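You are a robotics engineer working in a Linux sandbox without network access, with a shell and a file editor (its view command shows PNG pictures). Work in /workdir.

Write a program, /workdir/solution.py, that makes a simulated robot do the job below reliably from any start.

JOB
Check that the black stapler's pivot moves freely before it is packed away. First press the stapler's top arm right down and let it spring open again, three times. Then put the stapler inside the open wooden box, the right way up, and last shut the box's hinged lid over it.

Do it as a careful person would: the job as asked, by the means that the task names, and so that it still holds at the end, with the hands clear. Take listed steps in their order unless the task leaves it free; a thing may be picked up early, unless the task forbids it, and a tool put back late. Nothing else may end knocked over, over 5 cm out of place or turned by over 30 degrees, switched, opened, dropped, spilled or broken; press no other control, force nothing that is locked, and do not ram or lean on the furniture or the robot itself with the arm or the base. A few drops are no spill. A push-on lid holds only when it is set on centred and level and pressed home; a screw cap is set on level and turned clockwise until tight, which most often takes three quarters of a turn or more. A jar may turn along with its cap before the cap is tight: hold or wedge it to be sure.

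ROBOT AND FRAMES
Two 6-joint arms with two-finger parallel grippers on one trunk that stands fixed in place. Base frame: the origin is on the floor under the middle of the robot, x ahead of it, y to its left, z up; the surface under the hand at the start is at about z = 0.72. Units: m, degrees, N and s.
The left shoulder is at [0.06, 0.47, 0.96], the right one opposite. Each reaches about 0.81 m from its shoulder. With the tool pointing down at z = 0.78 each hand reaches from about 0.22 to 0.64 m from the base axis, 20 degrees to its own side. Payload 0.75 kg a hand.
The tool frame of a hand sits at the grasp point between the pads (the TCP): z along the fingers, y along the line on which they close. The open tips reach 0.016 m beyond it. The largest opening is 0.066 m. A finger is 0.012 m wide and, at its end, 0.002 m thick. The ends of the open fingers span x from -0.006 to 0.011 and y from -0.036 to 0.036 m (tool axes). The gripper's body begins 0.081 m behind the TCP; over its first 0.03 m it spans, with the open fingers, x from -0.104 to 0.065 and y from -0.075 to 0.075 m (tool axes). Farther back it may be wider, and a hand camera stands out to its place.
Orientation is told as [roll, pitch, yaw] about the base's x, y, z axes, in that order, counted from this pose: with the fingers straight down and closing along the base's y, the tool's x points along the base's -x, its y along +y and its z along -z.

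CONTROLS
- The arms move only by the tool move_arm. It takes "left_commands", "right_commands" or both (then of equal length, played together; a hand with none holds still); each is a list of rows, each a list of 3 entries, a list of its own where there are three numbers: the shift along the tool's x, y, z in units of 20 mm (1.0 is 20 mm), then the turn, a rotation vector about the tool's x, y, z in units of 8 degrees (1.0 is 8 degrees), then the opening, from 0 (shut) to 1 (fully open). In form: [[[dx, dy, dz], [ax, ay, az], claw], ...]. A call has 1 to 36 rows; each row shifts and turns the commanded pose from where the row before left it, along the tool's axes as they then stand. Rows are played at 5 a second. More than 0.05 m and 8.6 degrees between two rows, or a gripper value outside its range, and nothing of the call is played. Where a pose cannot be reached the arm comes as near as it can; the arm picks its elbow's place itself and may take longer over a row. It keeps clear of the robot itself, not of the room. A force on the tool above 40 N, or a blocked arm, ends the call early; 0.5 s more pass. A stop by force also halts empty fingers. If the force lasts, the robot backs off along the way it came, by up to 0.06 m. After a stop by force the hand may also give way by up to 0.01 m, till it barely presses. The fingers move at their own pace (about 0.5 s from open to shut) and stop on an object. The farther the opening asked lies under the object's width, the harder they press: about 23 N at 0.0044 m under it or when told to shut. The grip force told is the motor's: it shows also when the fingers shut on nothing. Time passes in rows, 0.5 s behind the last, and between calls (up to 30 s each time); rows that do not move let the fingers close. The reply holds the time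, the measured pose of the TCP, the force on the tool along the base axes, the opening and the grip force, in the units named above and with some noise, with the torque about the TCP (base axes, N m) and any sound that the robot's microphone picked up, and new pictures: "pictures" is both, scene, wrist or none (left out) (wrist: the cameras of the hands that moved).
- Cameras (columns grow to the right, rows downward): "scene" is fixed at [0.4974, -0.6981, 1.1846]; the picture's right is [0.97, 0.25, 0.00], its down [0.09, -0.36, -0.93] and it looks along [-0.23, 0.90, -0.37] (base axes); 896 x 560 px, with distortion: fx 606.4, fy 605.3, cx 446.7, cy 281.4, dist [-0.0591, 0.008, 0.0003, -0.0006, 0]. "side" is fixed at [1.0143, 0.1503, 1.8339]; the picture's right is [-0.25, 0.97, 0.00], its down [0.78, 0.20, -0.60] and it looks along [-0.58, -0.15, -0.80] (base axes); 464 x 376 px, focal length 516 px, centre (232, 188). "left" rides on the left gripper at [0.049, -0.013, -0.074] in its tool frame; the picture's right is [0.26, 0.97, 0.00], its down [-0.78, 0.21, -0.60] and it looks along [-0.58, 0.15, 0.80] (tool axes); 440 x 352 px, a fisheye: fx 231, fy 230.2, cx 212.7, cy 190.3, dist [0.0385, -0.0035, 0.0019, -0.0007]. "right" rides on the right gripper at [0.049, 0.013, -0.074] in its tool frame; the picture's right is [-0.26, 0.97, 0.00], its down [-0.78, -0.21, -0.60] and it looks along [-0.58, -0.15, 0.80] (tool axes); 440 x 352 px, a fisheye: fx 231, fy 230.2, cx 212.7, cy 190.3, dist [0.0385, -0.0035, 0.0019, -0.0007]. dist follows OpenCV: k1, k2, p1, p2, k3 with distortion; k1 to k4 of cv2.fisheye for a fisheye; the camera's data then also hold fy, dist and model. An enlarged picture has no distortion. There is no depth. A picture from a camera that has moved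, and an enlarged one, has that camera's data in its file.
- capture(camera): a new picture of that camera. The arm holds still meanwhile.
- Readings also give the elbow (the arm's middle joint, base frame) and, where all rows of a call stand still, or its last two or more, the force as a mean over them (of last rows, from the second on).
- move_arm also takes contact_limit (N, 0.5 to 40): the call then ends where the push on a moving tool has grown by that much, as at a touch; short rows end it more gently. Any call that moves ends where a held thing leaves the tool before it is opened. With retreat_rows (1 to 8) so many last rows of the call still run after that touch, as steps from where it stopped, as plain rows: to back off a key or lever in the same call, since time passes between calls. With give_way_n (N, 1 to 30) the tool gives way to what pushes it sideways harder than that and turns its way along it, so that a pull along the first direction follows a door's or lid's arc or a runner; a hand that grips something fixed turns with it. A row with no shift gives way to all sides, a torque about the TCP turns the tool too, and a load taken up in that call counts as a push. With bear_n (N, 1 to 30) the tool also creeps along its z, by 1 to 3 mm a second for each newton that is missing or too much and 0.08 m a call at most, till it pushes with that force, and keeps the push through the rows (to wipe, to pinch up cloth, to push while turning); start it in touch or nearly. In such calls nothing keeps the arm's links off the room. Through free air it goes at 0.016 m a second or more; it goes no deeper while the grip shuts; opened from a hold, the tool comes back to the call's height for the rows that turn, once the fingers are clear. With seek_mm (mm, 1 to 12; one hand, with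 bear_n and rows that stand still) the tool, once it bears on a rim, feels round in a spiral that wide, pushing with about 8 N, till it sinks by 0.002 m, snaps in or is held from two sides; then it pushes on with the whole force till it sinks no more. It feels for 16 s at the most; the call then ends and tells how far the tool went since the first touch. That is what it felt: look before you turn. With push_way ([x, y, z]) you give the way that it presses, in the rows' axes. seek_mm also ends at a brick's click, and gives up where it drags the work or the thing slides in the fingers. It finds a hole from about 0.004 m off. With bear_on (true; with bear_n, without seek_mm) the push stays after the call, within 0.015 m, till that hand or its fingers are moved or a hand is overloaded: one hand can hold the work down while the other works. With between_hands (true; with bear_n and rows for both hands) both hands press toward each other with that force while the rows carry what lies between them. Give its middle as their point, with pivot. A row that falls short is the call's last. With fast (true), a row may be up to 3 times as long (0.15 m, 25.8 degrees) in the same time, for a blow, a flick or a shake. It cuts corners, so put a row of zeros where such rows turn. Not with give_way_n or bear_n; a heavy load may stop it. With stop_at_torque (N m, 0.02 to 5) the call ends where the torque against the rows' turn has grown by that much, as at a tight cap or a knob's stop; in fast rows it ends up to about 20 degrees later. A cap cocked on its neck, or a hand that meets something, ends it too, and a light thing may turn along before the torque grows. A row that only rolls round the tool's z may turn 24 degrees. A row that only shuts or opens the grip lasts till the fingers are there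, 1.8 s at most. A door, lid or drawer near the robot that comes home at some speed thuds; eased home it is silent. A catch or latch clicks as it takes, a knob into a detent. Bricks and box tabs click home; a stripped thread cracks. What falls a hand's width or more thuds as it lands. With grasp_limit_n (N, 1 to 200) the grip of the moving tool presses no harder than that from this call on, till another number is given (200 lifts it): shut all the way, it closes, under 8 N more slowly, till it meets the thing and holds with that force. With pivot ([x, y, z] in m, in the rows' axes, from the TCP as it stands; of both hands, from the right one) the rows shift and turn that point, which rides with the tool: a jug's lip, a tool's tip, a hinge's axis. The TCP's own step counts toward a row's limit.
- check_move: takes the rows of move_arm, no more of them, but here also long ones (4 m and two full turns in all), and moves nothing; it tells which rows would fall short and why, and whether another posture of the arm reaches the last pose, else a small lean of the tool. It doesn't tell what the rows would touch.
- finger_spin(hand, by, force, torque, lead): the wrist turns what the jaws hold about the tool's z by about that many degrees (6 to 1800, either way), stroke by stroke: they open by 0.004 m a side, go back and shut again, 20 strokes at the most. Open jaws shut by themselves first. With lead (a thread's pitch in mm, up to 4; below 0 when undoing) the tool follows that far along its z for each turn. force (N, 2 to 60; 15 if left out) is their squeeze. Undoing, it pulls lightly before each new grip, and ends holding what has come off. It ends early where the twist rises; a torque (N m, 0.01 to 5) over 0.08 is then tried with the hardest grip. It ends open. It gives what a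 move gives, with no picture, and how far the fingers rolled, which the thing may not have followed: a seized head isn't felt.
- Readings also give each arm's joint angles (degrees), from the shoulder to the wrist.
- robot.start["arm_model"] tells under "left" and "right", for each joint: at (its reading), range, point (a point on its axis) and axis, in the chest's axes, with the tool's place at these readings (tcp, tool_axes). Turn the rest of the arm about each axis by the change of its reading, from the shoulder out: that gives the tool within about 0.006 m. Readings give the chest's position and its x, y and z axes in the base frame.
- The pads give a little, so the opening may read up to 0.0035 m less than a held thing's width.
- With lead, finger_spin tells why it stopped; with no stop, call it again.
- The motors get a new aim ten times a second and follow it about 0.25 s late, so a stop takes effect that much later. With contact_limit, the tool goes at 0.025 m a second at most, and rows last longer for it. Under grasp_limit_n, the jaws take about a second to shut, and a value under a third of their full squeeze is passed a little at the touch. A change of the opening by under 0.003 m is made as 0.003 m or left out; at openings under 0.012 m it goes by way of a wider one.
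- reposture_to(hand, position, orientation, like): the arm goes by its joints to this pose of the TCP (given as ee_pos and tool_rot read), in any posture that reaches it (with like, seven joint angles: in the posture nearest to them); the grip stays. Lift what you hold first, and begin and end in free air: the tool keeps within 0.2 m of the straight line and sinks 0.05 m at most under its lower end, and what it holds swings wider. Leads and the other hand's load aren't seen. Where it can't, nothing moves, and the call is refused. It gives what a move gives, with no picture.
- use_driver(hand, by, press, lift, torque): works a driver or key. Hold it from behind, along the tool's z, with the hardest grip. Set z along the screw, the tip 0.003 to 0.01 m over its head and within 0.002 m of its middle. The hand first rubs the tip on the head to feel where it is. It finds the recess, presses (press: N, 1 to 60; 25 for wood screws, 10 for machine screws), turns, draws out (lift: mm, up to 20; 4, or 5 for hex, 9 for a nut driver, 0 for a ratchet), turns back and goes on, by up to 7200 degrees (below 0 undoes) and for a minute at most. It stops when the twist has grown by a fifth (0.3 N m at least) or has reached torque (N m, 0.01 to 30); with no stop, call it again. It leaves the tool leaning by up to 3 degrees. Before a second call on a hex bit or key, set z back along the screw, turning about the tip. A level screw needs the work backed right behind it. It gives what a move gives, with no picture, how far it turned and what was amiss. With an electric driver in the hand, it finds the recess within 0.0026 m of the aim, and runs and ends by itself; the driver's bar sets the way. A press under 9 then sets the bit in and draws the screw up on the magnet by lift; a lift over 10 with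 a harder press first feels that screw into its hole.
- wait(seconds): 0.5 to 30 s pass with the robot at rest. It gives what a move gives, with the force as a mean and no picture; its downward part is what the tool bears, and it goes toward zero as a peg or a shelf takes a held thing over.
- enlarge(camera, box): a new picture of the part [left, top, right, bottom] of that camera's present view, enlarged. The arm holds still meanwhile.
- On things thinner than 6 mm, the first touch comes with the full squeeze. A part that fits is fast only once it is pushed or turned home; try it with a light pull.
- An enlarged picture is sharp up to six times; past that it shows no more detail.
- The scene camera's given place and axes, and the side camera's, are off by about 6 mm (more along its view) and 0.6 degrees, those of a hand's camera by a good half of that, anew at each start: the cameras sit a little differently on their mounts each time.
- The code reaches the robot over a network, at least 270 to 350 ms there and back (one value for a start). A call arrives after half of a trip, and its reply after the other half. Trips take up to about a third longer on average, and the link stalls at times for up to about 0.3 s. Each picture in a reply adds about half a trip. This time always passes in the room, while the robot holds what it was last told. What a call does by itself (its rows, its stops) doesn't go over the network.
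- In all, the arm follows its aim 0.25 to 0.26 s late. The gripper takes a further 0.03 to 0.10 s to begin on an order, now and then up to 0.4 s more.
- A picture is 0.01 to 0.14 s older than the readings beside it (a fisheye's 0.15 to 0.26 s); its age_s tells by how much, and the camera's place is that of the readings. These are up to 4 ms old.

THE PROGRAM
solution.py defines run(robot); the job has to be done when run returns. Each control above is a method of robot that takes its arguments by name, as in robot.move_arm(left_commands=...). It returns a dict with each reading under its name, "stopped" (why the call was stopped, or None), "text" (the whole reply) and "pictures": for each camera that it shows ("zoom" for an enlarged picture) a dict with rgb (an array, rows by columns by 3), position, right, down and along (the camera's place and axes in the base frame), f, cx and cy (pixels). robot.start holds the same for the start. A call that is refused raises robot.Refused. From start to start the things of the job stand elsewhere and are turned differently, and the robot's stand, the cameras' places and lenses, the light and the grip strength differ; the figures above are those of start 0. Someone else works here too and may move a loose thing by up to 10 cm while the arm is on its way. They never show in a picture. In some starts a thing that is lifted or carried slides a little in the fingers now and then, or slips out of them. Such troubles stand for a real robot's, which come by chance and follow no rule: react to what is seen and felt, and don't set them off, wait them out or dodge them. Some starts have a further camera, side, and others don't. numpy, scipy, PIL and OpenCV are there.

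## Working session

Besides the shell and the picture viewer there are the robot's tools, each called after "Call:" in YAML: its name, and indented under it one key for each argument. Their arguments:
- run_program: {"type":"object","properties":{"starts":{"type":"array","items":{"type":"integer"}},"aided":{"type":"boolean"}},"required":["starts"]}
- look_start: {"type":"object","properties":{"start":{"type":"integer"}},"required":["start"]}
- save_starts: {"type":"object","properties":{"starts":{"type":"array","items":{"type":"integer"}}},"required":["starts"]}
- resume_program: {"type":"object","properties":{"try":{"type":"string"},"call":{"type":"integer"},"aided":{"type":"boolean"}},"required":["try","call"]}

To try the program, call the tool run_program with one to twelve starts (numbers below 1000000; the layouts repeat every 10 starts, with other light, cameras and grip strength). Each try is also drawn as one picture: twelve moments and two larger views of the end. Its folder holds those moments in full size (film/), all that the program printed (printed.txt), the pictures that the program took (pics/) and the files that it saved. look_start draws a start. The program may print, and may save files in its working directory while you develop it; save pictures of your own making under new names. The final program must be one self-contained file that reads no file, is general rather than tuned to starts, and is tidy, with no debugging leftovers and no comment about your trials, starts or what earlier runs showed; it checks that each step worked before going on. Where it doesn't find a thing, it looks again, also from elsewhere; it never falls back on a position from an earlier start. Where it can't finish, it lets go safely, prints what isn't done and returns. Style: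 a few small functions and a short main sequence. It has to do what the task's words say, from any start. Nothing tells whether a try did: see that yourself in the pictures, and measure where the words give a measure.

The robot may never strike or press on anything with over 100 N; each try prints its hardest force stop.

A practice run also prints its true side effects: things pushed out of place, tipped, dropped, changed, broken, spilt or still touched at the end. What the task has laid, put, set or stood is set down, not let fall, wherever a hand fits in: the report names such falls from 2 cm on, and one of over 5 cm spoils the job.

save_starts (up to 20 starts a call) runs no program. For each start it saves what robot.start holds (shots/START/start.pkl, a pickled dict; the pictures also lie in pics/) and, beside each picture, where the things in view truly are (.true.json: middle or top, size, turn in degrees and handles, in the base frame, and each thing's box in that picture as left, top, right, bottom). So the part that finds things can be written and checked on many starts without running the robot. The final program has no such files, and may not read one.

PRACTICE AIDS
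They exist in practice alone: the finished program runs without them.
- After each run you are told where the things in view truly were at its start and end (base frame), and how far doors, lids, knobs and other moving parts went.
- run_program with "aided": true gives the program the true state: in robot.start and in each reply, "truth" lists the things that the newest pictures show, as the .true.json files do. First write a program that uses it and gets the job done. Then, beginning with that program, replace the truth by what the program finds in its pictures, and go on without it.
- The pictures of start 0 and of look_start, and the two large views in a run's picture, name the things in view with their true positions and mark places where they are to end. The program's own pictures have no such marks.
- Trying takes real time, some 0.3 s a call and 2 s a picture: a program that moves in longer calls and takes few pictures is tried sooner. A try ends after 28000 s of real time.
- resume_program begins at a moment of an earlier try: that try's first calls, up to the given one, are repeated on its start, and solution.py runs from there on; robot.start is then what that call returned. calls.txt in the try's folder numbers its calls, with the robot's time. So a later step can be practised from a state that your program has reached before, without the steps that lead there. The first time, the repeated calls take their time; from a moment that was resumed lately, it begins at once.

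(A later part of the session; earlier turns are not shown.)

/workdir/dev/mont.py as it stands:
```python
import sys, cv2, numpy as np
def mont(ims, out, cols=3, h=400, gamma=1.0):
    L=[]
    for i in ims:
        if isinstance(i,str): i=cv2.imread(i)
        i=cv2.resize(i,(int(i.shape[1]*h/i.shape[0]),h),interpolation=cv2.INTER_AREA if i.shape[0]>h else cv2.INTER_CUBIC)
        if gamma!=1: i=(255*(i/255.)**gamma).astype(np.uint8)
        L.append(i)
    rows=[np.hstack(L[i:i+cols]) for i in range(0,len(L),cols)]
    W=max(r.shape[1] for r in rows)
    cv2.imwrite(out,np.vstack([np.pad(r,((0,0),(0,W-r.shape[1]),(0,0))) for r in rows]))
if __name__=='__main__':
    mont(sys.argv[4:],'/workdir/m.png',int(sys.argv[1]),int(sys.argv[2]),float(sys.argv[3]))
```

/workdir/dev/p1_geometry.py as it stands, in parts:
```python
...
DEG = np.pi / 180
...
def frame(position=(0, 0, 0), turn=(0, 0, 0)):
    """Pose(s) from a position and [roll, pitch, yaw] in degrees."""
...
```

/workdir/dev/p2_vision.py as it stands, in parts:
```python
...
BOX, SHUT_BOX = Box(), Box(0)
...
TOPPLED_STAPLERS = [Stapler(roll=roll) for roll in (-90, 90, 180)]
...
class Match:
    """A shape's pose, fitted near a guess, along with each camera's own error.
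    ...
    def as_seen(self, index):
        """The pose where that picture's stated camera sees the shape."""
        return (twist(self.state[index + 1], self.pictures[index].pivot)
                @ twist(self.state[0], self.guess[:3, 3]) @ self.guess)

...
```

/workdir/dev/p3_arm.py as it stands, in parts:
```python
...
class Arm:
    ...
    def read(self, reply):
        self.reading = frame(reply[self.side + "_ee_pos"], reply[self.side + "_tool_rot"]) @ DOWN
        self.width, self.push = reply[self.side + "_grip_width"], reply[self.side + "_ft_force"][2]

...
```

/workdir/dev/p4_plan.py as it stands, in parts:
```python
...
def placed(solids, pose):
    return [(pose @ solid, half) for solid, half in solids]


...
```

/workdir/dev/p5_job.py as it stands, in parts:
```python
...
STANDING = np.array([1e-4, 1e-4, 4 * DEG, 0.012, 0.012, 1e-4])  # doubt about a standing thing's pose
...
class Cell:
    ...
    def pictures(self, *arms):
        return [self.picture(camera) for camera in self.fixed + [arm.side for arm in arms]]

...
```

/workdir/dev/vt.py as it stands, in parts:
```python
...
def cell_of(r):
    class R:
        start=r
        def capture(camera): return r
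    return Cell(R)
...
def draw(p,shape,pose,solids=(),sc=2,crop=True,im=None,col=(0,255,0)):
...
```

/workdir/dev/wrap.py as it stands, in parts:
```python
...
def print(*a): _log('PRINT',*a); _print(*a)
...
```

```bash
cd /workdir; cat dev/p5*.py; cat dev/wrap.py dev/x_side.py dev/x_squeeze.py dev/x_hang.py
```

```text
# ---------------------------------------------------------------- the work cell

STANDING = np.array([1e-4, 1e-4, 4 * DEG, 0.012, 0.012, 1e-4])  # doubt about a standing thing's pose
HELD = np.repeat((6 * DEG, 0.007), 3)
HALF_TURN = frame(turn=(0, 0, 180))


class Thing:
    def __init__(self, name, shape):
        self.name, self.pose = name, None
        self.shape, self.shapes = shape, [shape]  # as last seen, and as it may now be

    @property
    def solids(self):
        return [] if self.pose is None else placed(self.shape.solids, self.pose)


class Cell:
    """The robot, and what it knows of box and stapler."""

    def __init__(self, robot):
        self.robot = robot
        self.arms = [Arm(robot, side) for side in ("left", "right")]
        self.fixed = [camera for camera in ("scene", "side") if camera in robot.start["pictures"]]
        self.box, self.stapler = Thing("box", BOX), Thing("stapler", STAPLER)
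        self.surveyed, self.presses, self.set_down, self.packed = False, 0, True, False

    @property
    def holder(self):
        return next((arm for arm in self.arms if arm.load is not None), None)

    def obstacles(self, thing=None):
        """The solids of all that stands on the table, but for that thing."""
        things = [self.box] if self.holder or self.packed else [self.box, self.stapler]
        return [solid for other in things if other is not thing for solid in other.solids]

    def picture(self, camera):
        carrier, cover = None, []
        for arm in self.arms:
            centres, radii = arm.balls(arm.pose, arm.width)
            if camera == arm.side:
                carrier = arm
                cover.append(np.column_stack([centres, radii + 0.004])[:FINGER_BALLS])
            else:
                cover.append(np.column_stack([centres, radii + 0.012]))
        return Picture(self.robot.capture(camera=camera)["pictures"][camera], np.vstack(cover), carrier)

    def pictures(self, *arms):
        return [self.picture(camera) for camera in self.fixed + [arm.side for arm in arms]]

    def accept(self, thing, match):
        """Takes over the thing's pose, and what it tells about the cameras."""
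        thing.shape, thing.pose = match.shape, match.pose
        for picture, error, count, score in zip(match.pictures, match.state[1:], match.counts, match.scores):
            if count > 40 and score > 0.5:
                picture.shift(np.linalg.inv(twist(error, picture.pivot)))
                picture.doubt, picture.bias = 0.3 * picture.doubt, np.zeros(6)
                if picture.arm:
                    picture.arm.learn(error)

    def spots(self, thing, reach):
        """Points on the table or the box's floor, within reach of where the thing was last."""
        spots = grid(np.arange(0.18, 0.85, 0.012), np.arange(-0.6, 0.6, 0.012), [TABLE])
        if thing.pose is not None:
            spots = spots[length((spots - thing.pose[:3, 3])[:, :2]) < reach]
        if thing is self.stapler:
            spots[distance(spots + 0.003 * UP, self.box.solids) < 0, 2] += Box.FLOOR
            spots = spots[distance(spots + 0.02 * UP, self.box.solids) > 0.01]
        return spots

    def find(self, thing, pictures, reach=0.14):
        """Finds the thing within reach of where it was last; tells whether it did."""
        solids = placed(STAPLER.solids, self.holder.pose @ self.holder.load) if self.holder else self.obstacles(thing)
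        spots = self.spots(thing, reach)
        last = [] if thing.pose is None else [upright(thing.pose, spots)]
        matches = [Match(shape, pose, pictures, STANDING, solids) for shape in thing.shapes for pose in last]
        if not any(match.convincing and match.score > 0.63 for match in matches):
            matches += [Match(shape, pose, pictures, STANDING, solids) for shape in thing.shapes
                        for pose in guesses(shape, pictures, spots, solids, last)]
        matches = [match for match in matches if match.convincing]
        if matches:
            self.accept(thing, max(matches, key=lambda match: match.evidence + sum(
                6 * match.pose[:3, 0] @ pose[:3, 0] for pose in last)))
        return bool(matches)

    def scan(self, pictures):
        """Points at table height: those seen to be bare table, and the others."""
        points = grid(np.arange(0.1, 0.75, 0.012), np.arange(-0.55, 0.55, 0.012), [TABLE])
        bare = np.any([picture.shows(points, self.obstacles()) & (picture.sample(points, BARE) < 0.6)
                       for picture in pictures], axis=0) & (distance(points, self.obstacles()) > 0.01)
        return points[bare], points[~bare]

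    def park(self, arm):
        """Takes the hand up and to its own side, out of the fixed cameras' way."""
        goals = frame(grid((0.2, 0.3), arm.shoulder[1] * np.array([0.6, 0.85, 1.2, 1.4]), [1.06])) @ DOWN
        middle = np.mean([thing.pose[:3, 3] for thing in (self.box, self.stapler) if thing.pose is not None]
                         or [(0.45, 0, TABLE)], axis=0)
        sight = np.vstack([np.linspace(self.robot.start["pictures"][camera]["position"], middle, 30)
                           for camera in self.fixed])
        clear = length(arm.balls(goals, OPEN)[0][:, :, None] - sight).min((1, 2))
        costs = arm.strain(goals) - np.minimum(clear, 0.2) + 0.1 * length(goals[:, :3, 3] - arm.pose[:3, 3])
        if apart(arm.pose, goals[costs.argmin()]) > 0.06:
            arm.travel(goals[costs.argmin()], self.obstacles())

    def choose(self, plan, arms=None):
        """The arm with the cheapest plan, and that plan; the other arm makes room."""
        (cost, best), arm = min(((plan(arm), arm) for arm in arms or self.arms), key=lambda entry: entry[0][0])
        if cost == np.inf:
            raise Trouble("there is no room or reach for it")
        for other in self.arms:
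            if other is not arm:
                self.park(other)
        return arm, best

    def view(self, point, facing=None):
        """Pictures from all cameras, after a free hand has gone to look at the point."""
        arm, pose = self.choose(lambda arm: plan_view(arm, point + 0.05 * UP, self.box.solids, facing),
                                [arm for arm in self.arms if arm.load is None])
        arm.travel(pose, self.obstacles(), OPEN)
        return self.pictures(arm)

    def search(self, thing, pictures):
        """Finds the thing anywhere on the table, if need be by looking from elsewhere."""
        points = [] if thing.pose is None else [thing.pose[:3, 3]]
        points += list(grid((0.33, 0.55), (0.25, 0, -0.25), [TABLE]))
        while not self.find(thing, pictures, 1.5):
            if not points:
                raise Impasse(f"the {thing.name} is not to be found")
            with contextlib.suppress(Trouble):
                pictures = self.view(points.pop(0))
        return pictures

    def find_nose(self, pictures):
        """Makes sure which end of the stapler is its nose, and which way up it is."""
        stapler = self.stapler
        for second_look in (False, True):
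            matches = [Match(shape, stapler.pose @ turn, pictures, STANDING, self.box.solids)
                       for shape in stapler.shapes for turn in (np.eye(4), HALF_TURN)]
            merits = [match.evidence + 10 * (match.shape is STAPLER) for match in matches]
            self.accept(stapler, matches[np.argmax(merits)])
            if second_look or np.diff(sorted(merits))[-1] > 20:
                return
            pictures = self.view(stapler.pose[:3, 3], stapler.pose[:3, 0])

    def survey(self):
        """Takes the hands out of the way, and finds box and stapler anew."""
        self.withdraw()
        pictures = self.search(self.box, self.pictures(*filter(None, [self.holder])))
        if not (self.holder or self.packed):
            self.stapler.shapes = [STAPLER] + TOPPLED_STAPLERS * (self.stapler.pose is not None)
            self.find_nose(self.search(self.stapler, pictures))
            self.stapler.shapes = [self.stapler.shape]
        self.surveyed = True

    def confirm(self, arm, thing):
        """Looks whether the thing is where it was thought to be; gives the pictures."""
        before, pictures = thing.pose, self.pictures(arm)
        if not self.find(thing, pictures):
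            raise Trouble(f"the {thing.name} is not to be seen")
        if apart(before, thing.pose) > 0.02:
            raise Shifted(f"the {thing.name} is not where it was")
        return pictures

    def hover(self, arm, thing, relative):
        """Brings the hand to a pose in the thing's frame, and looks."""
        arm.travel(thing.pose @ relative, self.obstacles(), OPEN if arm.load is None else None)
        return self.confirm(arm, thing)

    def close_in(self, arm, relative, height):
        """Brings the hand to that height over a pose in the stapler's frame, looking on the way and at the end."""
        if apart(arm.pose, raised(self.stapler.pose @ relative, HOVER)) > 0.02:
            self.hover(arm, self.stapler, raised(relative, HOVER))
        arm.settle(raised(self.stapler.pose @ relative, height))
        self.confirm(arm, self.stapler)

    def withdraw(self):
        """Lifts the hands off whatever they were at, and parks the empty ones."""
        for arm in self.arms:
            if arm.pose[2, 3] < 0.85:
                if arm.load is None:
                    arm.grip(max(arm.opening, LET_GO))
                arm.lift(0.87 - arm.pose[2, 3])
            if arm.load is None:
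                self.park(arm)


# ---------------------------------------------------------------- the job

def press_once(arm, touch):
    """Pushes the top arm down till it stands hard, and lifts the fingers off it."""
    arm.grip(0.01)
    arm.settle(raised(touch, 0.008))
    went_down = arm.feel(touch, 0.034, 11, hard=True) and (arm.pose - touch)[2, 3] < -0.007
    arm.lift(0.04)
    if not went_down:
        raise Trouble("the stapler's arm was not felt to go right down")


def test_pivot(cell):
    stapler, box = cell.stapler, cell.box
    while cell.presses < 3:
        arm, touch = cell.choose(lambda arm: plan_press(arm, stapler.pose, box.solids))
        cell.close_in(arm, touch, 0.016)
        press_once(arm, stapler.pose @ touch)
        pictures = cell.hover(arm, stapler, raised(touch, HOVER))
        sprung, stuck = (Match(shape, stapler.pose, pictures, STANDING, box.solids).evidence
                         for shape in (STAPLER, PRESSED_STAPLER))
        if stuck > sprung + 10:
            raise Impasse("the stapler's arm does not spring open")
        cell.presses += 1


def check_load(cell, arm, pictures):
    """Measures how the stapler now sits in the fingers, where it may have slid or swung."""
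    swing, *slide = grid(range(-110, 111, 6), np.linspace(-0.036, 0.036, 9), [0], np.linspace(-0.024, 0.032, 8)).T
    poses = arm.pose @ frame(turn=np.outer(swing, (0, 1, 0))) @ arm.load @ frame(np.transpose(slide))
    poses = [arm.pose @ arm.load] + [pose for picture in pictures for pose in sift(STAPLER, poses, picture, 2)]
    match = max((Match(STAPLER, pose, pictures, HELD, cell.box.solids) for pose in poses), key=lambda m: m.evidence)
    if match.score > 0.4:
        cell.accept(cell.stapler, match)
        arm.load = np.linalg.inv(arm.pose) @ match.pose


def take_hold(cell, arm, grip):
    """Shuts the fingers on the stapler; gives the pictures that show them there."""
    stapler = cell.stapler
    cell.close_in(arm, grip, 0.045)
    arm.grip(WIDE)
    arm.settle(stapler.pose @ grip)
    arm.grip(0)
    pictures = cell.pictures(arm)
    if not (0.025 < arm.width < 0.042 and cell.find(stapler, pictures) and apart(arm.pose, stapler.pose @ grip) < 0.025):
        raise Trouble("the fingers did not close on the stapler as planned")
    return pictures


def release(cell, arm, pose):
    """Leaves the stapler at that pose, and looks whether it stands."""
    arm.load, cell.stapler.pose, cell.set_down = None, pose, True
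    arm.grip(LET_GO)
    arm.lift(HOVER)
    arm.grip(OPEN)
    pictures = cell.pictures(arm)
    if not (cell.find(cell.box, pictures) and cell.find(cell.stapler, pictures)):
        raise Trouble("the stapler is not seen to stand where it was put")


def drag_out(cell):
    """Slides the stapler into the open, where it stands too near the box to be lifted."""
    stapler, box = cell.stapler, cell.box
    arm, grip = cell.choose(lambda arm: plan_tow(arm, stapler.pose, box.pose))
    overview = cell.pictures(arm)
    _, taken = cell.scan(overview + take_hold(cell, arm, grip))
    _, shift = cell.choose(lambda arm: plan_drag(arm, stapler.pose, box.pose, taken, cell.arms), [arm])
    arm.move([shift @ raised(arm.pose, 0.01)], step=0.006)
    release(cell, arm, shift @ stapler.pose)


def stand_up(cell):
    """If the stapler has toppled, bears on its base and draws it over till it stands."""
    stapler = cell.stapler
    for _ in range(6):
        if stapler.shape is STAPLER:
            return
        arm, way = cell.choose(lambda arm: plan_roll(arm, stapler.pose, stapler.shape.roll, cell.box.solids))
        cell.close_in(arm, way[0], 0.016)
        way = stapler.pose @ way
        arm.grip(0.01)
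        arm.settle(raised(way[0], 0.008), 0.002)
        if arm.feel(way[0], 0.008, 4):
            arm.move(frame((arm.pose - way[0])[:3, 3]) @ way[1:], step=0.004, lead=arm.lag, touching=True)
        cell.survey()
    raise Impasse("the stapler cannot be stood up")


def pick_up(cell):
    arm, grip = cell.choose(lambda arm: plan_pick(arm, cell.stapler.pose, cell.box.pose))
    overview = cell.pictures(arm)
    bare, _ = cell.scan(overview + take_hold(cell, arm, grip))
    arm.edges = ConvexHull(np.vstack([bare, cell.box.pose[:3, 3], *place(cell.stapler.pose, Stapler.BALLS[:, :3])])[:, :2]).equations
    arm.load, cell.set_down = np.linalg.inv(arm.pose) @ cell.stapler.pose, False
    arm.lift(HOVER)
    check_load(cell, arm, cell.pictures(arm))


def put_down(cell, arm, target):
    """Lowers the held stapler till it stands at the target, without squeezing it shut, and lets go."""
    goal = target @ np.linalg.inv(arm.load)
    arm.settle(raised(goal, HOVER - 0.01), 0.004)
    arm.settle(raised(goal, 0.02))
    arm.feel(goal, 0.002, 3.5)
    release(cell, arm, target)


def put_on_table(cell):
    _, taken = cell.scan(cell.pictures(cell.holder))
    arm, spot = cell.choose(lambda arm: plan_rest(arm, cell.box.pose, taken, cell.arms), [cell.holder])
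    arm.travel(raised(spot @ np.linalg.inv(arm.load), HOVER), cell.obstacles())
    check_load(cell, arm, cell.pictures(arm))
    put_down(cell, arm, spot)
    cell.survey()
    stand_up(cell)


def put_in_box(cell):
    def plan(arm):
        return plan_berth(arm, cell.box.pose, np.linalg.inv(arm.load))

    if plan(cell.holder)[0] == np.inf:
        return put_on_table(cell)
    arm, berth = cell.choose(plan, [cell.holder])
    check_load(cell, arm, cell.hover(arm, cell.box, raised(berth @ np.linalg.inv(arm.load), HOVER)))
    put_down(cell, arm, cell.box.pose @ cell.choose(plan, [arm])[1])


def pack_stapler(cell):
    """Brings the stapler into the box; if it has fallen in, it is set down anew where the hand has room."""
    stapler, box = cell.stapler, cell.box
    for _ in range(8):
        if cell.holder:
            put_in_box(cell)
            continue
        inside = np.all(np.abs(local(box.pose, place(stapler.pose, Stapler.BALLS[:, :3]))[:, :2]) < Box.INNER)
        gripping, towing = (min(plan(arm, stapler.pose, box.pose)[0] for arm in cell.arms)
                            for plan in (plan_grip, plan_tow))
        if inside and (cell.set_down or gripping == np.inf):
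            cell.packed = True
            return
        if not inside and gripping + lift_risk(stapler.pose, box.solids) > towing + 0.8:
            drag_out(cell)
        else:
            pick_up(cell)
    raise Impasse("the stapler cannot be brought into the box")


def shut_lid(cell):
    box = cell.box
    if box.shape is SHUT_BOX:
        return
    arm, sweep = cell.choose(lambda arm: plan_lid(arm, box.pose))
    cell.hover(arm, box, sweep[0])
    sweep = box.pose @ sweep
    arm.settle(sweep[0], 0.005)
    box.shapes = [BOX, SHUT_BOX]
    arm.move(sweep[1:-3], [OPEN, *LID_OPENINGS[:-2]], 0.007)
    arm.settle(sweep[-3], touching=True)
    arm.move(sweep[-2:], step=0.004, lead=arm.lag, touching=True)
    arm.lift(0.06)
    cell.park(arm)
    if not cell.find(box, cell.pictures()) or box.shape is BOX:
        raise Trouble("the lid is not seen to be shut")


def attempt(cell, step):
    """Does a step, looking round and trying again after trouble; tells whether it got done."""
    for _ in range(12):
        try:
            if not cell.surveyed:
                cell.survey()
            stand_up(cell)
            step(cell)
            return True
        except (Trouble, Impasse, cell.robot.Refused) as trouble:
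            print(f"{step.__name__}: {trouble}")
            cell.surveyed = isinstance(trouble, Shifted)
            if isinstance(trouble, Impasse):
                break
    return False


def let_go(cell):
    """Sets down what is held, and takes the hands away."""
    for step in [put_on_table] * bool(cell.holder) + [Cell.withdraw]:
        with contextlib.suppress(Trouble, cell.robot.Refused):
            step(cell)


def run(robot):
    cell = Cell(robot)
    steps = {test_pivot: "press the stapler three times", pack_stapler: "put it in the box", shut_lid: "shut the lid"}
    for index, step in enumerate(steps):
        if not attempt(cell, step):
            let_go(cell)
            print("Not done:", "; ".join(list(steps.values())[index:]))
            return


# ======== dev wrapper (not part of the final program)
import pickle, time, traceback
np.set_printoptions(precision=4, suppress=True, linewidth=220)
_T=[]; _P=[]; _S={'r':None,'n':0,'truth':{}}
_F=open('log.txt','w')
def _log(*a): _F.write(' '.join(str(x) for x in a)+'\n'); _F.flush()
def _d(A,B):
    return np.r_[(A-B)[:3,3]*1000,Rotation.from_matrix(A[:3,:3]@B[:3,:3].T).as_rotvec()/DEG].round(1)
def _p(A): return np.r_[A[:3,3].round(4),Rotation.from_matrix(A[:3,:3]).as_euler('xyz',degrees=True).round(1)]
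class _Rec:
    def __init__(s,r): s.r=r; s.start=r.start; _S['r']=r.start
    def __getattr__(s,n):
        if n=='Refused': return s.r.Refused
        def f(**k):
            r=getattr(s.r,n)(**k); _S['r']=r if 'left_ee_pos' in r else _S['r']; _S['n']+=1
            for line in r['text'].split('\n'):
                if 'heard' in line or 'short' in line: _log('   !!',line[:200])
            if r.get('pictures'): _P.append((_S['n'],r))
            t=r.get('truth'); t=t.get('things',t) if isinstance(t,dict) else t
            if t and n=='capture' and k['camera'] in('left','right'):
                _log('   truth',[(x['name'],x.get('centre'),x.get('yaw'),x.get('tilt')) for x in t if x['name'] in('stapler','block box','stapler arm') and 'centre' in x])
            return r
        return f
_play=Arm.play
def play(s,poses,op,step=0.03,**k):
    import inspect
    why=_play(s,poses,op,step,**k); st=[f.function for f in inspect.stack(0)[1:5] if f.function not in('move','f','<lambda>')][:2]
    _log(f"{_S['n']:3d} t={_S['r']['clock']:.0f} {s.side[0]} {'<'.join(st)} at",s.pose[:3,3].round(4),'lag',_d(s.reading,poses[-1]),'F',_S['r'][s.side+'_ft_force'],'w',s.width,'span',round(length(s.reading[:3,3]-.2*s.reading[:3,2]-s.shoulder),3),why or '')
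    return why
Arm.play=play
_set=Arm.settle
def settle(s,goal,*a,**k):
    _set(s,goal,*a,**k); _log('      settled',_d(s.pose,goal))
Arm.settle=settle
_M=Match.__init__; _ML=[]
def minit(s,*a,**k):
    _M(s,*a,**k); _ML.append(s)
Match.__init__=minit
_PI=Picture.__init__; _PL=[]
def pinit(s,*a,**k):
    _PI(s,*a,**k); s.n=_S['n']
Picture.__init__=pinit
_acc=Cell.accept
def accept(s,thing,m):
    _PL.append((_S['n'],thing.name,(getattr(m.shape,'lid_angle',None),getattr(m.shape,'roll',0)),[(p.n,p.data,p.eye,p.axes,p.covered,m.as_seen(i)) for i,p in enumerate(m.pictures)],m.solids))
    _acc(s,thing,m)
    _log(f"{_S['n']:3d} SEE {thing.name}{getattr(m.shape,'roll',0) or ''}",_p(m.pose),m.scores.round(2),m.counts,'ev',round(m.evidence),'others',[(round(x.evidence),round(apart(x.pose,m.pose)*1000)) for x in sorted(_ML,key=lambda x:-x.evidence) if x is not m and type(x.shape) is type(m.shape) and x.pictures is m.pictures][:6],*[(np.r_[p.arm.error,p.arm.eye_lift]*np.r_[[1/DEG]*3,[1000]*4]).round(1) for p in m.pictures if p.arm])
    _ML.clear()
Cell.accept=accept
_run=run; _print=print
def print(*a): _log('PRINT',*a); _print(*a)
def run(robot):
    try: _run(_Rec(robot))
    except Exception: _log(traceback.format_exc()); _print(traceback.format_exc()[-900:])
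    import resource; _log('mem',resource.getrusage(0).ru_maxrss//1000,'cpu',round(time.process_time())); pickle.dump((_P,_PL),open('log.pkl','wb'))

_ci2=Cell.__init__
def _cinit2(s,r):
    _ci2(s,r); s.presses=3; s.fixed=[]; s.robot.start['pictures']={}
    for c in ('scene','side'):
        try: s.robot.start['pictures'][c]=r.capture(camera=c)['pictures'][c]; s.fixed.append(c)
        except r.Refused: pass
    s.stapler.pose=frame((.33,.19,.85)); s.set_down=False
Cell.__init__=_cinit2

_gr=Arm.grip
def _grip(s,op):
    if op==LET_GO and s.opening==0:
        r=s.robot.capture(camera=s.side); t=r.get('truth'); t=t.get('things',t) if isinstance(t,dict) else t
        _log('SQUEEZE',[(x.get('now'),x.get('tilt'),x.get('foot_top_z')) for x in t or [] if 'stapler' in x['name']])
    _gr(s,op)
Arm.grip=_grip

_ci2=Cell.__init__
def _cinit2(s,r):
    _ci2(s,r); s.presses=3; s.fixed=['scene','side']; s.robot.start['pictures']={c:r.capture(camera=c)['pictures'][c] for c in s.fixed}
    a=s.arms[0]; a.opening=0; a.command=raised(a.reading,.012)
    a.error=np.array([-.3*DEG,.2*DEG,-1.8*DEG,.0046,.0041,.0004]); a.eye_lift=-.003
    s.box.pose=frame((.4695,-.0113,.72),(0,0,-115.9)); s.stapler.pose=frame((.3322,.183,.72),(0,0,-2))
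    a.load=np.linalg.inv(a.pose)@frame((.33,.188,.814),(0,0,-2)); s.surveyed=True; s.set_down=False
    check_load(s,a,s.pictures(a))
Cell.__init__=_cinit2
```

Call:
resume_program:
  try: "024_start49"
  call: 204
  aided: true

```text
start 49: the program ran to its end; ended at 1211 s after 287 calls; force stops 0; side effects: stapler tipped; picture: runs/025_start49/film.png
truly, at the start (base frame, m): stapler arm middle [0.328, 0.13, 0.761], turned to -0.0 degrees (shut 0.0, open 9.0); stapler middle [0.327, 0.13, 0.736], turned -2.0 degrees; block box top [0.467, -0.015, 0.726], turned -116.0 degrees; block box lid middle [0.508, 0.067, 0.858], turned to 104.0 degrees (shut 0.0, open 104.0); block box middle [0.467, -0.015, 0.754], turned -116.0 degrees; eraser middle [0.453, 0.312, 0.726], turned -135.0 degrees
truly, at the end (base frame, m): stapler arm middle [0.46, 0.182, 0.738], turned to -0.0 degrees (shut 0.0, open 9.0); stapler middle [0.466, 0.206, 0.739], turned 169.0 degrees; block box top [0.467, -0.015, 0.726], turned -116.0 degrees; block box lid middle [0.508, 0.067, 0.858], turned to 104.0 degrees (shut 0.0, open 104.0); USB cable connector middle [0.523, -0.301, 0.723], turned -135.0 degrees; eraser middle [0.453, 0.312, 0.726], turned -135.0 degrees; USB cable connector middle [0.598, -0.293, 0.723], turned 45.0 degrees; block box middle [0.467, -0.015, 0.754], turned -116.0 degrees; USB cable middle [0.601, -0.304, 0.722]
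truly, parts that move: stapler arm turns from 0 (shut) to 9 (open) degrees: -0 at the start, -0 to 2.5 on the way, -0 at the end; block box lid turns from 0 (shut) to 104 (open) degrees: 104 at the start, 104 to 104 on the way, 104 at the end
test_pivot: the stapler is not to be seen
test_pivot: the stapler is not to be seen
test_pivot: the stapler is not to be seen
test_pivot: the stapler is not to be seen
test_pivot: the stapler is not to be seen
test_pivot: the stapler is not to be seen
test_pivot: the stapler is not to be seen
test_pivot: the stapler is not to be seen
test_pivot: the stapler is not to be seen
test_pivot: the stapler is not to be seen
test_pivot: the stapler is not to be seen
test_pivot: the stapler is not to be seen
Not done: press the stapler three times; put it in the box; shut the lid
```

```bash
cd /workdir; cat dev/lg.sh dev/see.py; head -c 7000 runs/025_start49/log.txt | cut -c1-260
```

```text
# lg.sh run from to [width]
awk -v a=$2 -v b=$3 '{ if ($1 ~ /^[0-9]+$/) n=$1; if (n>=a && n<=b) print }' runs/$1/log.txt | sed "s/  */ /g; s/\[ /[/g; s/ \]/]/g; s/, None, None//; s/('stapler arm'[^)]*), //; s/settle<settle/settle/" | cut -c1-${4:-200}
# usage: see.py run  n1,n2,...   (SEE lines, drawn with their fit)  or cN (raw capture number N)
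exec(open('/workdir/dev/vt.py').read())
P,PL=pickle.load(open(glob.glob(f'runs/{sys.argv[1]}*')[0]+'/log.pkl','rb')); ims=[]
for w in sys.argv[2].split(','):
    if w[0]=='c':
        for n,r in P:
            if n==int(w[1:]): ims+=[(255*(x['rgb'][...,::-1]/255.)**.75).astype(np.uint8) for x in r['pictures'].values()]
        continue
    for n,name,ang,pics,sol in PL:
        if n==int(w.rstrip('w')):
            for k,data,eye,axes,cov,T in pics:
                if w[-1]=='w' and data.get('model')!='fisheye': continue
                p=Picture(data,np.zeros((0,4))); p.eye,p.axes,p.covered=eye,axes,cov
                im=cv2.resize((255*(data['rgb'][...,::-1]/255.)**.75).astype(np.uint8),None,fx=2,fy=2,interpolation=cv2.INTER_CUBIC)
                cs=cv2.findContours(cv2.resize(cov,None,fx=2,fy=2),cv2.RETR_LIST,cv2.CHAIN_APPROX_NONE)[0]; cv2.drawContours(im,cs,-1,(255,128,0),1)
                ims.append(draw(p,(Stapler(roll=ang[1]) if ang[0] is None else Box(ang[0])) if type(ang) is tuple else Stapler() if ang is None else Box(ang),T,sol,2,data.get('model')!='fisheye',im))
mont(ims,'m.png',int(sys.argv[3]) if len(sys.argv)>3 else 4,int(sys.argv[4]) if len(sys.argv)>4 else 400)
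  4 SEE box [   0.4712   -0.0108    0.72      0.        0.     -115.9   ] [0.7 0.8] [251 182] ev 190 others []
  4 SEE stapler180 [  0.4694   0.1929   0.72     0.      -0.     176.1   ] [0.56 0.72] [ 75 100] ev 57 others [(36, 7), (35, 11), (13, 152), (9, 19), (8, 16), (4, 14)]
  4 SEE stapler180 [  0.4697   0.1927   0.72     0.      -0.     176.1   ] [0.56 0.72] [ 74 100] ev 61 others [(21, 1), (10, 153), (10, 148), (4, 141), (-1, 12), (-1, 150)]
  6 t=363 l travel<hover at [0.461  0.2072 0.8701] lag [-0.4  3.6 -4.2  0.5  0.3 -0.3] F [2.7, -0.8, 5.1] w 0.066 span 0.463 
   truth [('stapler arm', [0.461, 0.192, 0.735], None, None), ('stapler', [0.459, 0.195, 0.76], 176.0, 169), ('block box', [0.467, -0.015, 0.754], -116.0, 0)]
  9 SEE stapler180 [  0.4677   0.1968   0.72     0.      -0.     174.8   ] [0.57 0.71 0.77] [79 46 81] ev 76 others [] [ 0.3  0.3 -1.4 -2.8  2.9 -0.9 -3.1]
 10 t=366 l settle<settle at [0.4595 0.2119 0.8522] lag [-0.2  4.  -5.   0.4  0.4  0.1] F [2.3, -1.4, 5.4] w 0.066 span 0.454 
 11 t=368 l settle<settle at [0.4593 0.2108 0.8343] lag [-0.4  3.  -5.   0.4  0.3  0.1] F [2.3, -0.6, 5.2] w 0.066 span 0.451 
 12 t=369 l settle<settle at [0.4588 0.2112 0.8163] lag [-0.9  3.3 -5.   0.4  0.3 -0. ] F [3.0, -0.5, 5.4] w 0.066 span 0.449 
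 13 t=370 l settle<settle at [0.4588 0.2111 0.7998] lag [-0.9  3.2 -5.6  0.4  0.4 -0. ] F [4.3, -1.0, 6.1] w 0.066 span 0.448 
 14 t=371 l settle<settle at [0.4573 0.2085 0.7993] lag [ -3.3   3.8 -11.6   0.8   0.9  -0.1] F [2.9, -0.8, 1.3] w 0.066 span 0.448 
 15 t=372 l settle<settle at [0.4562 0.2083 0.7997] lag [ -6.7   4.2 -17.3   1.1   1.6  -0.2] F [-8.5, 2.6, -2.9] w 0.066 span 0.448 
 16 t=373 l settle<settle at [0.4578 0.2089 0.8006] lag [ -8.6   5.3 -22.    1.3   2.3  -0.1] F [-1.9, 0.7, -4.6] w 0.066 span 0.449 
 17 t=374 l settle<settle at [0.4594 0.209  0.8021] lag [ -8.9   6.4 -25.2   1.5   2.8  -0.2] F [-0.2, 0.8, -7.0] w 0.066 span 0.449 
      settled [-0.3  1.1 -3.2  0.3  0.4 -0. ]
   truth [('stapler arm', [0.461, 0.192, 0.735], None, None), ('stapler', [0.459, 0.195, 0.76], 176.0, 169), ('block box', [0.467, -0.015, 0.754], -116.0, 0)]
 20 SEE stapler180 [  0.4668   0.1995   0.72     0.      -0.     175.    ] [0.46 0.49 0.81] [ 68  24 106] ev 64 others [] [-6.   0.9 -2.8 -3.2  2.9 -0.9 -1.4]
 21 t=378 l grip<_grip at [0.4616 0.2073 0.8034] lag [ -7.    4.8 -23.9   1.2   2.2  -0.3] F [12.8, -5.8, -6.2] w 0.0105 span 0.45 
 22 t=380 l settle<settle at [0.4579 0.2129 0.7931] lag [-0.3  1.8 -3.8  0.3  0.1 -0.2] F [2.4, -1.7, 5.8] w 0.0105 span 0.438 
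 23 t=381 l settle<settle at [0.4577 0.2129 0.7928] lag [-0.9  3.5 -7.8  0.6  0.3 -0.2] F [3.1, 0.1, 2.6] w 0.0105 span 0.438 
 24 t=382 l settle<settle at [0.4573 0.2121 0.7929] lag [ -1.8   4.5 -11.7   0.6   0.7   0. ] F [4.6, -1.9, -0.8] w 0.0105 span 0.437 
 25 t=383 l settle<settle at [0.4559 0.2123 0.7929] lag [ -4.1   5.7 -15.6   0.6   1.5   0.2] F [-2.1, 1.6, -2.8] w 0.0105 span 0.437 
      settled [-2.8  1.7 -4.4 -0.1  2.  -0.3]
 26 t=384 l feel<stand_up at [0.4581 0.2102 0.7929] lag [ -4.3   4.8 -11.6   0.7   1.2   0.1] F [-2.0, 1.2, 1.6] w 0.0105 span 0.437 
 27 t=385 l feel<stand_up at [0.4595 0.2101 0.793 ] lag [-2.9  4.7 -8.   0.7  0.7 -0. ] F [-2.3, 2.3, 4.0] w 0.0105 span 0.437 
 28 t=386 l feel<stand_up at [0.4602 0.2096 0.7915] lag [-2.2  4.2 -6.   0.6  0.6 -0.2] F [-2.8, 2.0, 5.8] w 0.0105 span 0.437 
 29 t=387 l feel<stand_up at [0.4606 0.2093 0.7894] lag [-1.8  3.9 -4.6  0.5  0.4 -0.2] F [-3.9, 2.5, 5.7] w 0.0105 span 0.437 
 30 t=388 l feel<stand_up at [0.4613 0.209  0.7877] lag [-1.   3.7 -2.8  0.5  0.3 -0.1] F [-3.3, 2.9, 8.4] w 0.0105 span 0.437 
 31 t=394 l stand_up<attempt at [0.4635 0.2852 0.7661] lag [ -5.    2.5 -16.2   0.7   1.5  -0. ] F [9.5, -2.8, -6.5] w 0.0105 span 0.419 
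 32 t=395 l grip<_grip at [0.4629 0.2855 0.7662] lag [ -5.6   2.8 -16.1   0.7   1.7  -0.1] F [7.3, -2.9, -5.5] w 0.0456 span 0.419 
 33 t=398 l lift<withdraw at [0.4558 0.2881 0.8681] lag [ -6.7   2.3 -23.4   0.9   2.7  -0.2] F [-0.2, -1.5, -8.6] w 0.0456 span 0.436 
 34 t=403 l travel<park at [0.2014 0.2825 1.0544] lag [ 1.3  0.1 -5.2  1.1  1.1  0.3] F [8.4, -8.4, 5.9] w 0.0456 span 0.375 
 36 SEE box [   0.4695   -0.0113    0.72      0.        0.     -115.9   ] [0.69 0.8 ] [250 192] ev 194 others []
 36 SEE stapler-90 [  0.4646   0.1932   0.72    -0.      -0.     168.9   ] [0.48 0.67] [101 123] ev 62 others [(50, 24), (10, 162), (10, 10), (4, 13), (3, 155), (3, 152)]
 36 SEE stapler-90 [  0.4645   0.193    0.72    -0.      -0.     168.8   ] [0.48 0.67] [101 123] ev 63 others [(46, 18), (19, 150), (12, 9), (9, 161), (7, 193), (2, 17)]
 37 t=434 l travel<view at [0.4947 0.3724 0.9264] lag [-0.8  1.9 -3.2  0.5  0.6 -0.1] F [2.2, 0.3, 5.6] w 0.066 span 0.469 
   truth [('stapler arm', [0.46, 0.182, 0.738], None, None), ('stapler', [0.466, 0.206, 0.739], 169.0, 91), ('block box', [0.467, -0.015, 0.754], -116.0, 0)]
 40 SEE stapler-90 [  0.4617   0.196    0.72    -0.      -0.     168.    ] [0.51 0.   0.73] [101   0  92] ev 54 others [(39, 19), (16, 14), (13, 153), (13, 179), (5, 170), (3, 21)] [ 0.7 -0.3 -1.4 -3.4  1.7 -0.5  2.2]
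 41 t=447 l travel<hover at [0.4592 0.2287 0.8538] lag [ 0.3  2.7 -3.6  0.3  0.4  0.1] F [2.2, -0.6, 5.6] w 0.066 span 0.465 
   truth [('stapler arm', [0.46, 0.182, 0.738], None, None), ('stapler', [0.466, 0.206, 0.739], 169.0, 91), ('block box', [0.467, -0.015, 0.754], -116.0, 0)]
 44 SEE stapler-90 [  0.4659   0.1888   0.72    -0.       0.     168.1   ] [0.5  0.59 0.71] [101  40 129] ev 81 others [(-13, 160)] [ 3.9 -0.5 -1.4 -2.1  2.5 -0.6 -3.7]
 45 t=451 l settle<settle at [0.4585 0.2229 0.8334] lag [-4.7  4.3 -7.5  0.3  1.2 -0. ] F [-12.2, 8.5, 2.4] w 0.066 span 0.469 
 46 t=453 l settle<settle at [0.4625 0.2209 0.8159] lag [-0.7  2.4 -4.6  0.3  0.5  0.2] F [2.5, -0.7, 6.1] w 0.066 span 0.469 
 47 t=454 l settle<settle at [0.4622 0.2213 0.7988] lag [-1.   2.8 -4.3  0.3  0.4  0.2] F [1.0, -1.8, 4.2] w 0.066 span 0.467 
 48 t=455 l settle<settle at [0.462  0.2209 0.7845] lag [-1.1  2.4 -4.1  0.3  0.4  0.2] F [3.3, -1.7, 5.7] w 0.066 span 0.466 
 49 t=456 l settle<settle at [0.4615 0.2206 0.7837] lag [-2.8  4.5 -8.9  0.6  1.   0.4] F [-1.8, 2.3, 4.0] w 0.066 span 0.466 
 50 t=457 l settle<settle at [0.461  0.2194 0.7835] lag [ -5.    5.4 -14.    0.9   1.5   0.4] F [-2.3, 2.3, -0.9] w 0.066 span 0.466 
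 51 t=458 l settle<settle at [0.4613 0.2191 0.7843] lag [ -7.    6.1 -18.2   1.2   2.   -0.1] F [-5.3, 2.4, -3.4] w 0.066 span 0.467 
      settled [-1.8  0.3 -4.1  0.3  0.7 -0.6]
   truth [('stapler arm', [0.46, 0.182, 0.738], None, None), ('stapler', [0.466, 0.206, 0.739], 169.0, 91), ('block box', [0.467, -0.015, 0.754], -116.0, 0)]
PRINT test_pivot: the stapler is not to be seen
 55 t=464 l grip<_grip at [0.4623 0.2184 0.7857] lag [ -5.9   5.4 -16.8   1.1   1.8  -0.1] F [-2.3, 1.1, -2.8] w 0.066 span 0.468 
 56 t=466 l lift<withdraw at [0.4566 0.2227 0.8649] lag [ -5.8   4.5 -27.2   1.5   2.5   0. ] F [0.3, -0.2, -9.8] w 0.066 spa
```

View /workdir/runs/025_start49/film.png

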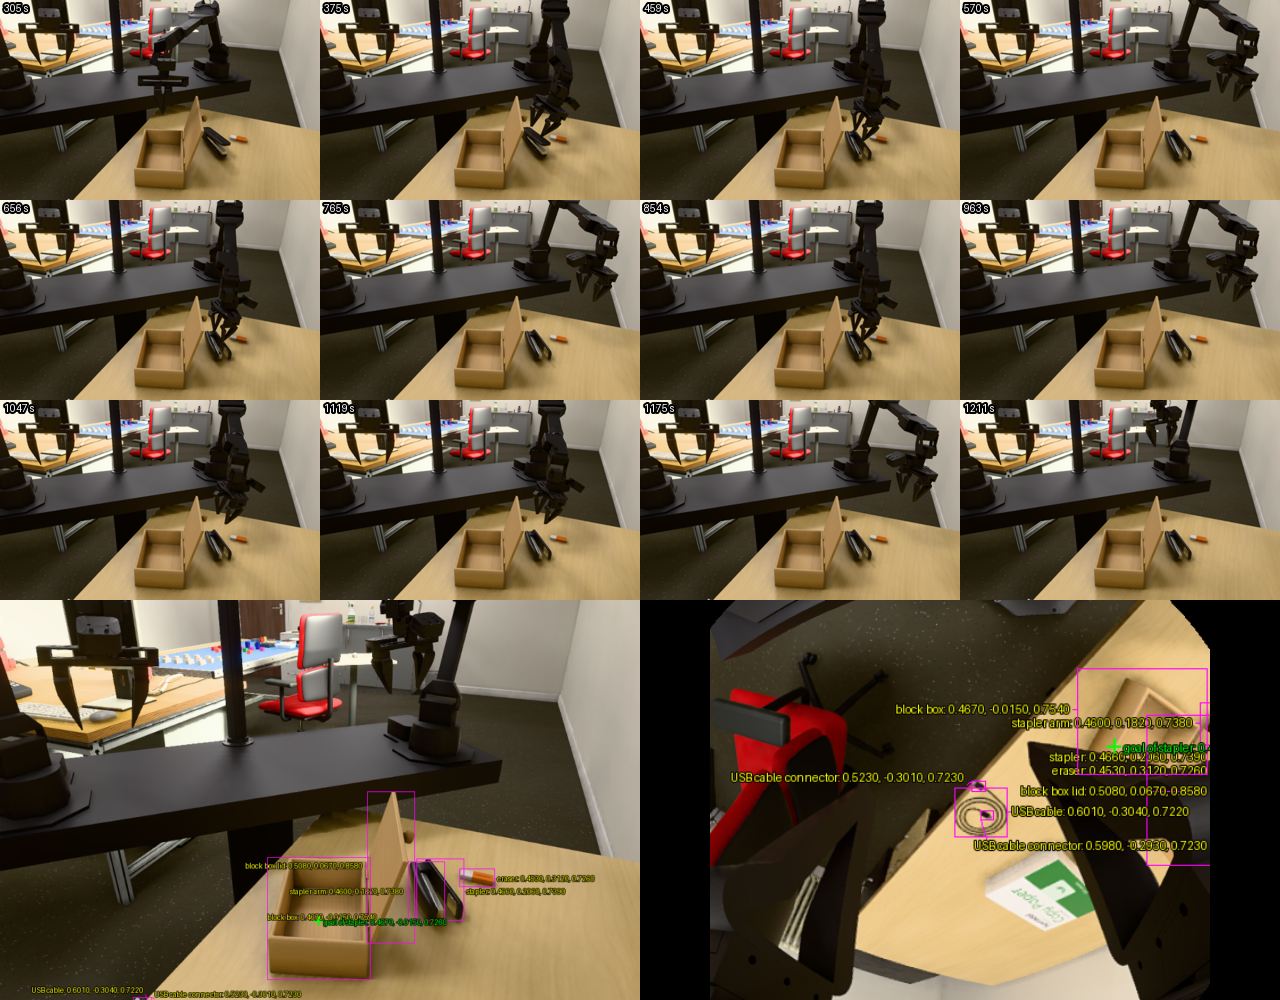

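```bash
cd /workdir; export OMP_NUM_THREADS=1 OPENBLAS_NUM_THREADS=1; python3 dev/see.py 025_start49 44,c52,c53,c54,20w 4 400; cat dev/vt.py
```

```text
import sys,glob,pickle,json,time; sys.path.insert(0,'/workdir/dev')
for f in ('p1_geometry','p2_vision','p3_arm','p4_plan','p5_job'): exec(open(f'/workdir/dev/{f}.py').read())
from mont import mont
np.set_printoptions(precision=4, suppress=True, linewidth=200)
def tthing(things,name):
    for t in things:
        if t['name']==name and 'centre' in t: return t
def tpose(t): return frame((*t['centre'][:2],t['foot_top_z'][0]),(0,0,t['yaw']))
LAY={}
for s in range(20):
    for f in glob.glob(f'/workdir/shots/{s}/pics/*.true.json'):
        th=json.load(open(f))['things']
        for n in('stapler','block box'):
            if tthing(th,n): LAY[s%10,n]=tpose(tthing(th,n))
def tool(r,side): return frame(r[side+'_ee_pos'],r[side+'_tool_rot'])@DOWN
def cell_of(r):
    class R:
        start=r
        def capture(camera): return r
    return Cell(R)
def pic(r,cam): return cell_of(r).picture(cam)
def draw(p,shape,pose,solids=(),sc=2,crop=True,im=None,col=(0,255,0)):
    P,N,S=p.profiles(shape,pose,np.array([-.0006,0,.0006]),solids)
    if im is None: im=cv2.resize(p.data['rgb'][...,::-1],None,fx=sc,fy=sc,interpolation=cv2.INTER_CUBIC)
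    if not len(P): return im
    u,v=p.project(P); u=(u+.5)*sc-.5; v=(v+.5)*sc-.5
    for a,b,s in zip(u,v,S.max(1)): cv2.circle(im,(int(a*8),int(b*8)),10,col if s>.5 else (0,0,255),-1,cv2.LINE_AA,3)
    if crop:
        c=int(u.mean()),int(v.mean()); h=int(max(np.ptp(u),np.ptp(v))*.62)+10
        im=cv2.getRectSubPix(im,(2*h,2*h),c)
    return im
def diff(A,B):
    d=np.linalg.inv(B)@A; return np.r_[d[:3,3]*1000,Rotation.from_matrix(d[:3,:3]).as_rotvec()/DEG].round(1)
```

View /workdir/m.png

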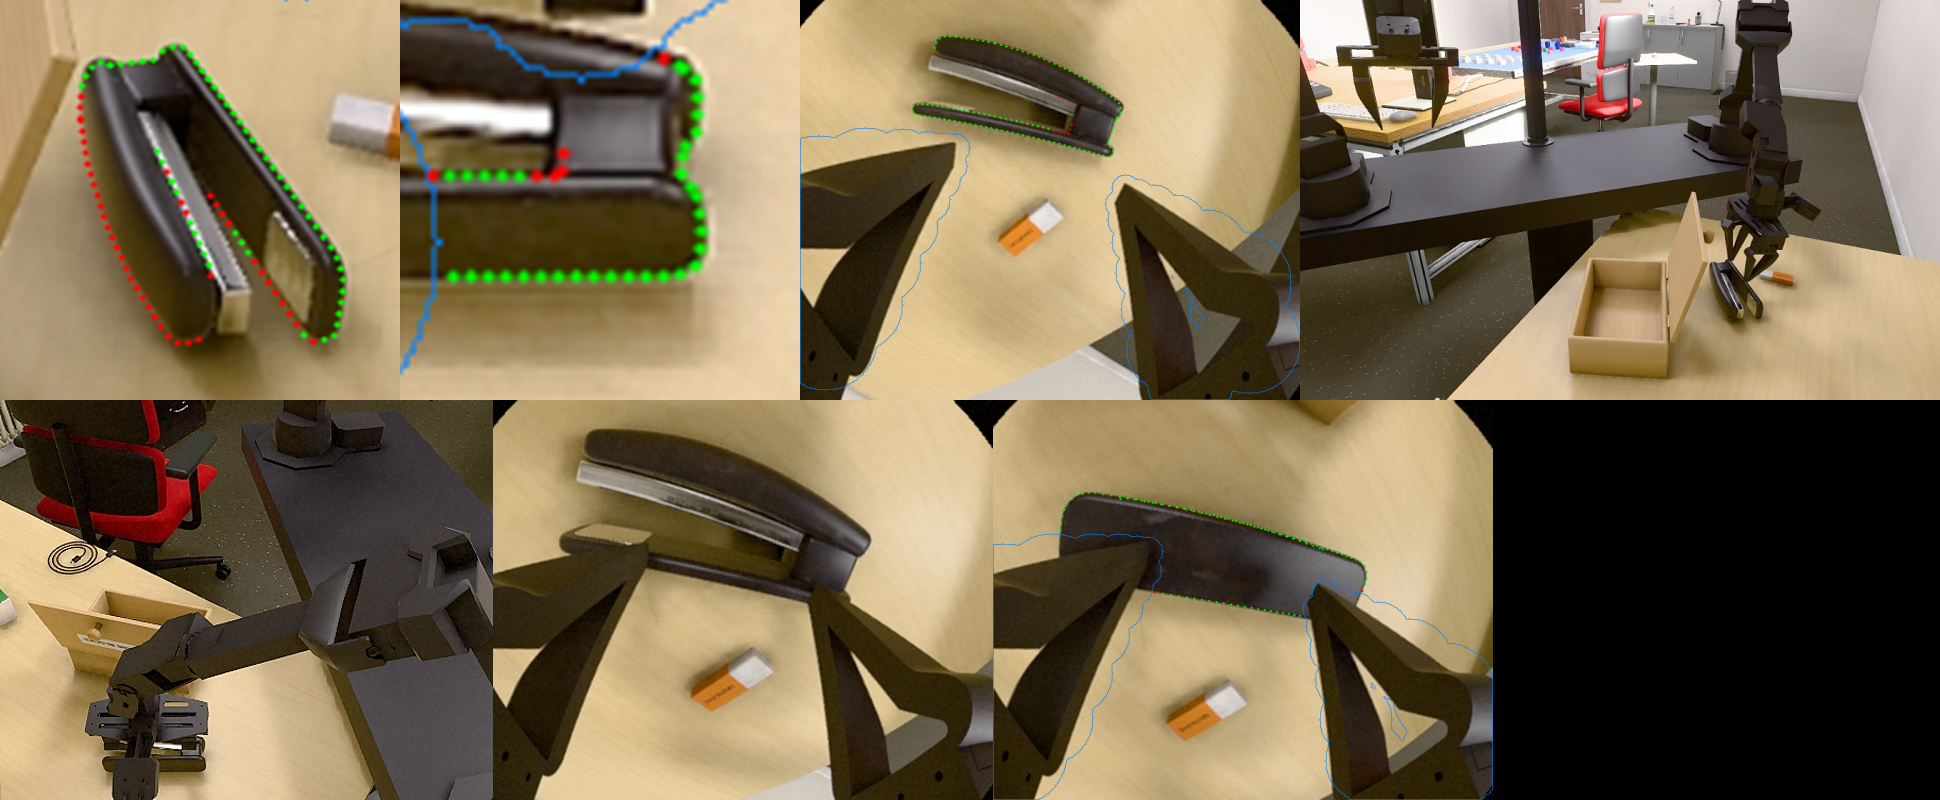

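```bash
cd /workdir; export OMP_NUM_THREADS=1 OPENBLAS_NUM_THREADS=1; cat > dev/t28.py <<'E'
exec(open('/workdir/dev/vt.py').read())
P,PL=pickle.load(open('runs/025_start49/log.pkl','rb')); D=dict(P)
st=dict(D[54]); st['pictures']={**D[52]['pictures'],**D[53]['pictures'],**D[54]['pictures']}
c=cell_of(st); a=c.arms[0]; a.error=np.array([3.9*DEG,-.5*DEG,-1.4*DEG,-.0021,.0025,-.0006]); a.eye_lift=-.0037
pics=c.pictures(a); box=placed(BOX.solids,frame((.4695,-.0113,.72),(0,0,-115.9)))
for k in range(3):
    m=Match(TOPPLED_STAPLERS[0],frame((.4659,.1888,.72),(0,0,168.1)),pics,STANDING,box); print(m.scores,m.counts,m.score,m.evidence)
ims=[draw(p,m.shape,m.as_seen(i),box,2,i<2) for i,p in enumerate(pics)]+[(255*np.nan_to_num(pics[2].colours[...,[0,0,0]])).astype(np.uint8)]
mont(ims,'m.png',4,400)
E
python3 dev/t28.py; grep -h "SEE stapler" runs/02[01]*/log.txt | python3 -c "
import sys,re,numpy as np
S=[]
for l in sys.stdin:
    g=re.findall(r'\[([^\]]*)\]',l); p=np.array(g[0].split(),float); s=np.array(g[1].split(),float); c=np.array(g[2].split(),float)
    if p[2]<.722: S.append(s@c/(c.sum()+1))
print(len(S),np.percentile(S,[0,1,5,25,50]))"
```

```text
157 [0.56929688 0.60731511 0.62956423 0.67400662 0.7171123 ]Traceback (most recent call last):
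  File "/workdir/dev/t28.py", line 4, in <module>
    c=cell_of(st); a=c.arms[0]; a.error=np.array([3.9*DEG,-.5*DEG,-1.4*DEG,-.0021,.0025,-.0006]); a.eye_lift=-.0037
  File "<string>", line 20, in cell_of
  File "<string>", line 25, in __init__
  File "<string>", line 17, in __init__
  File "<string>", line 23, in read
KeyError: 'left_ee_pos'
```

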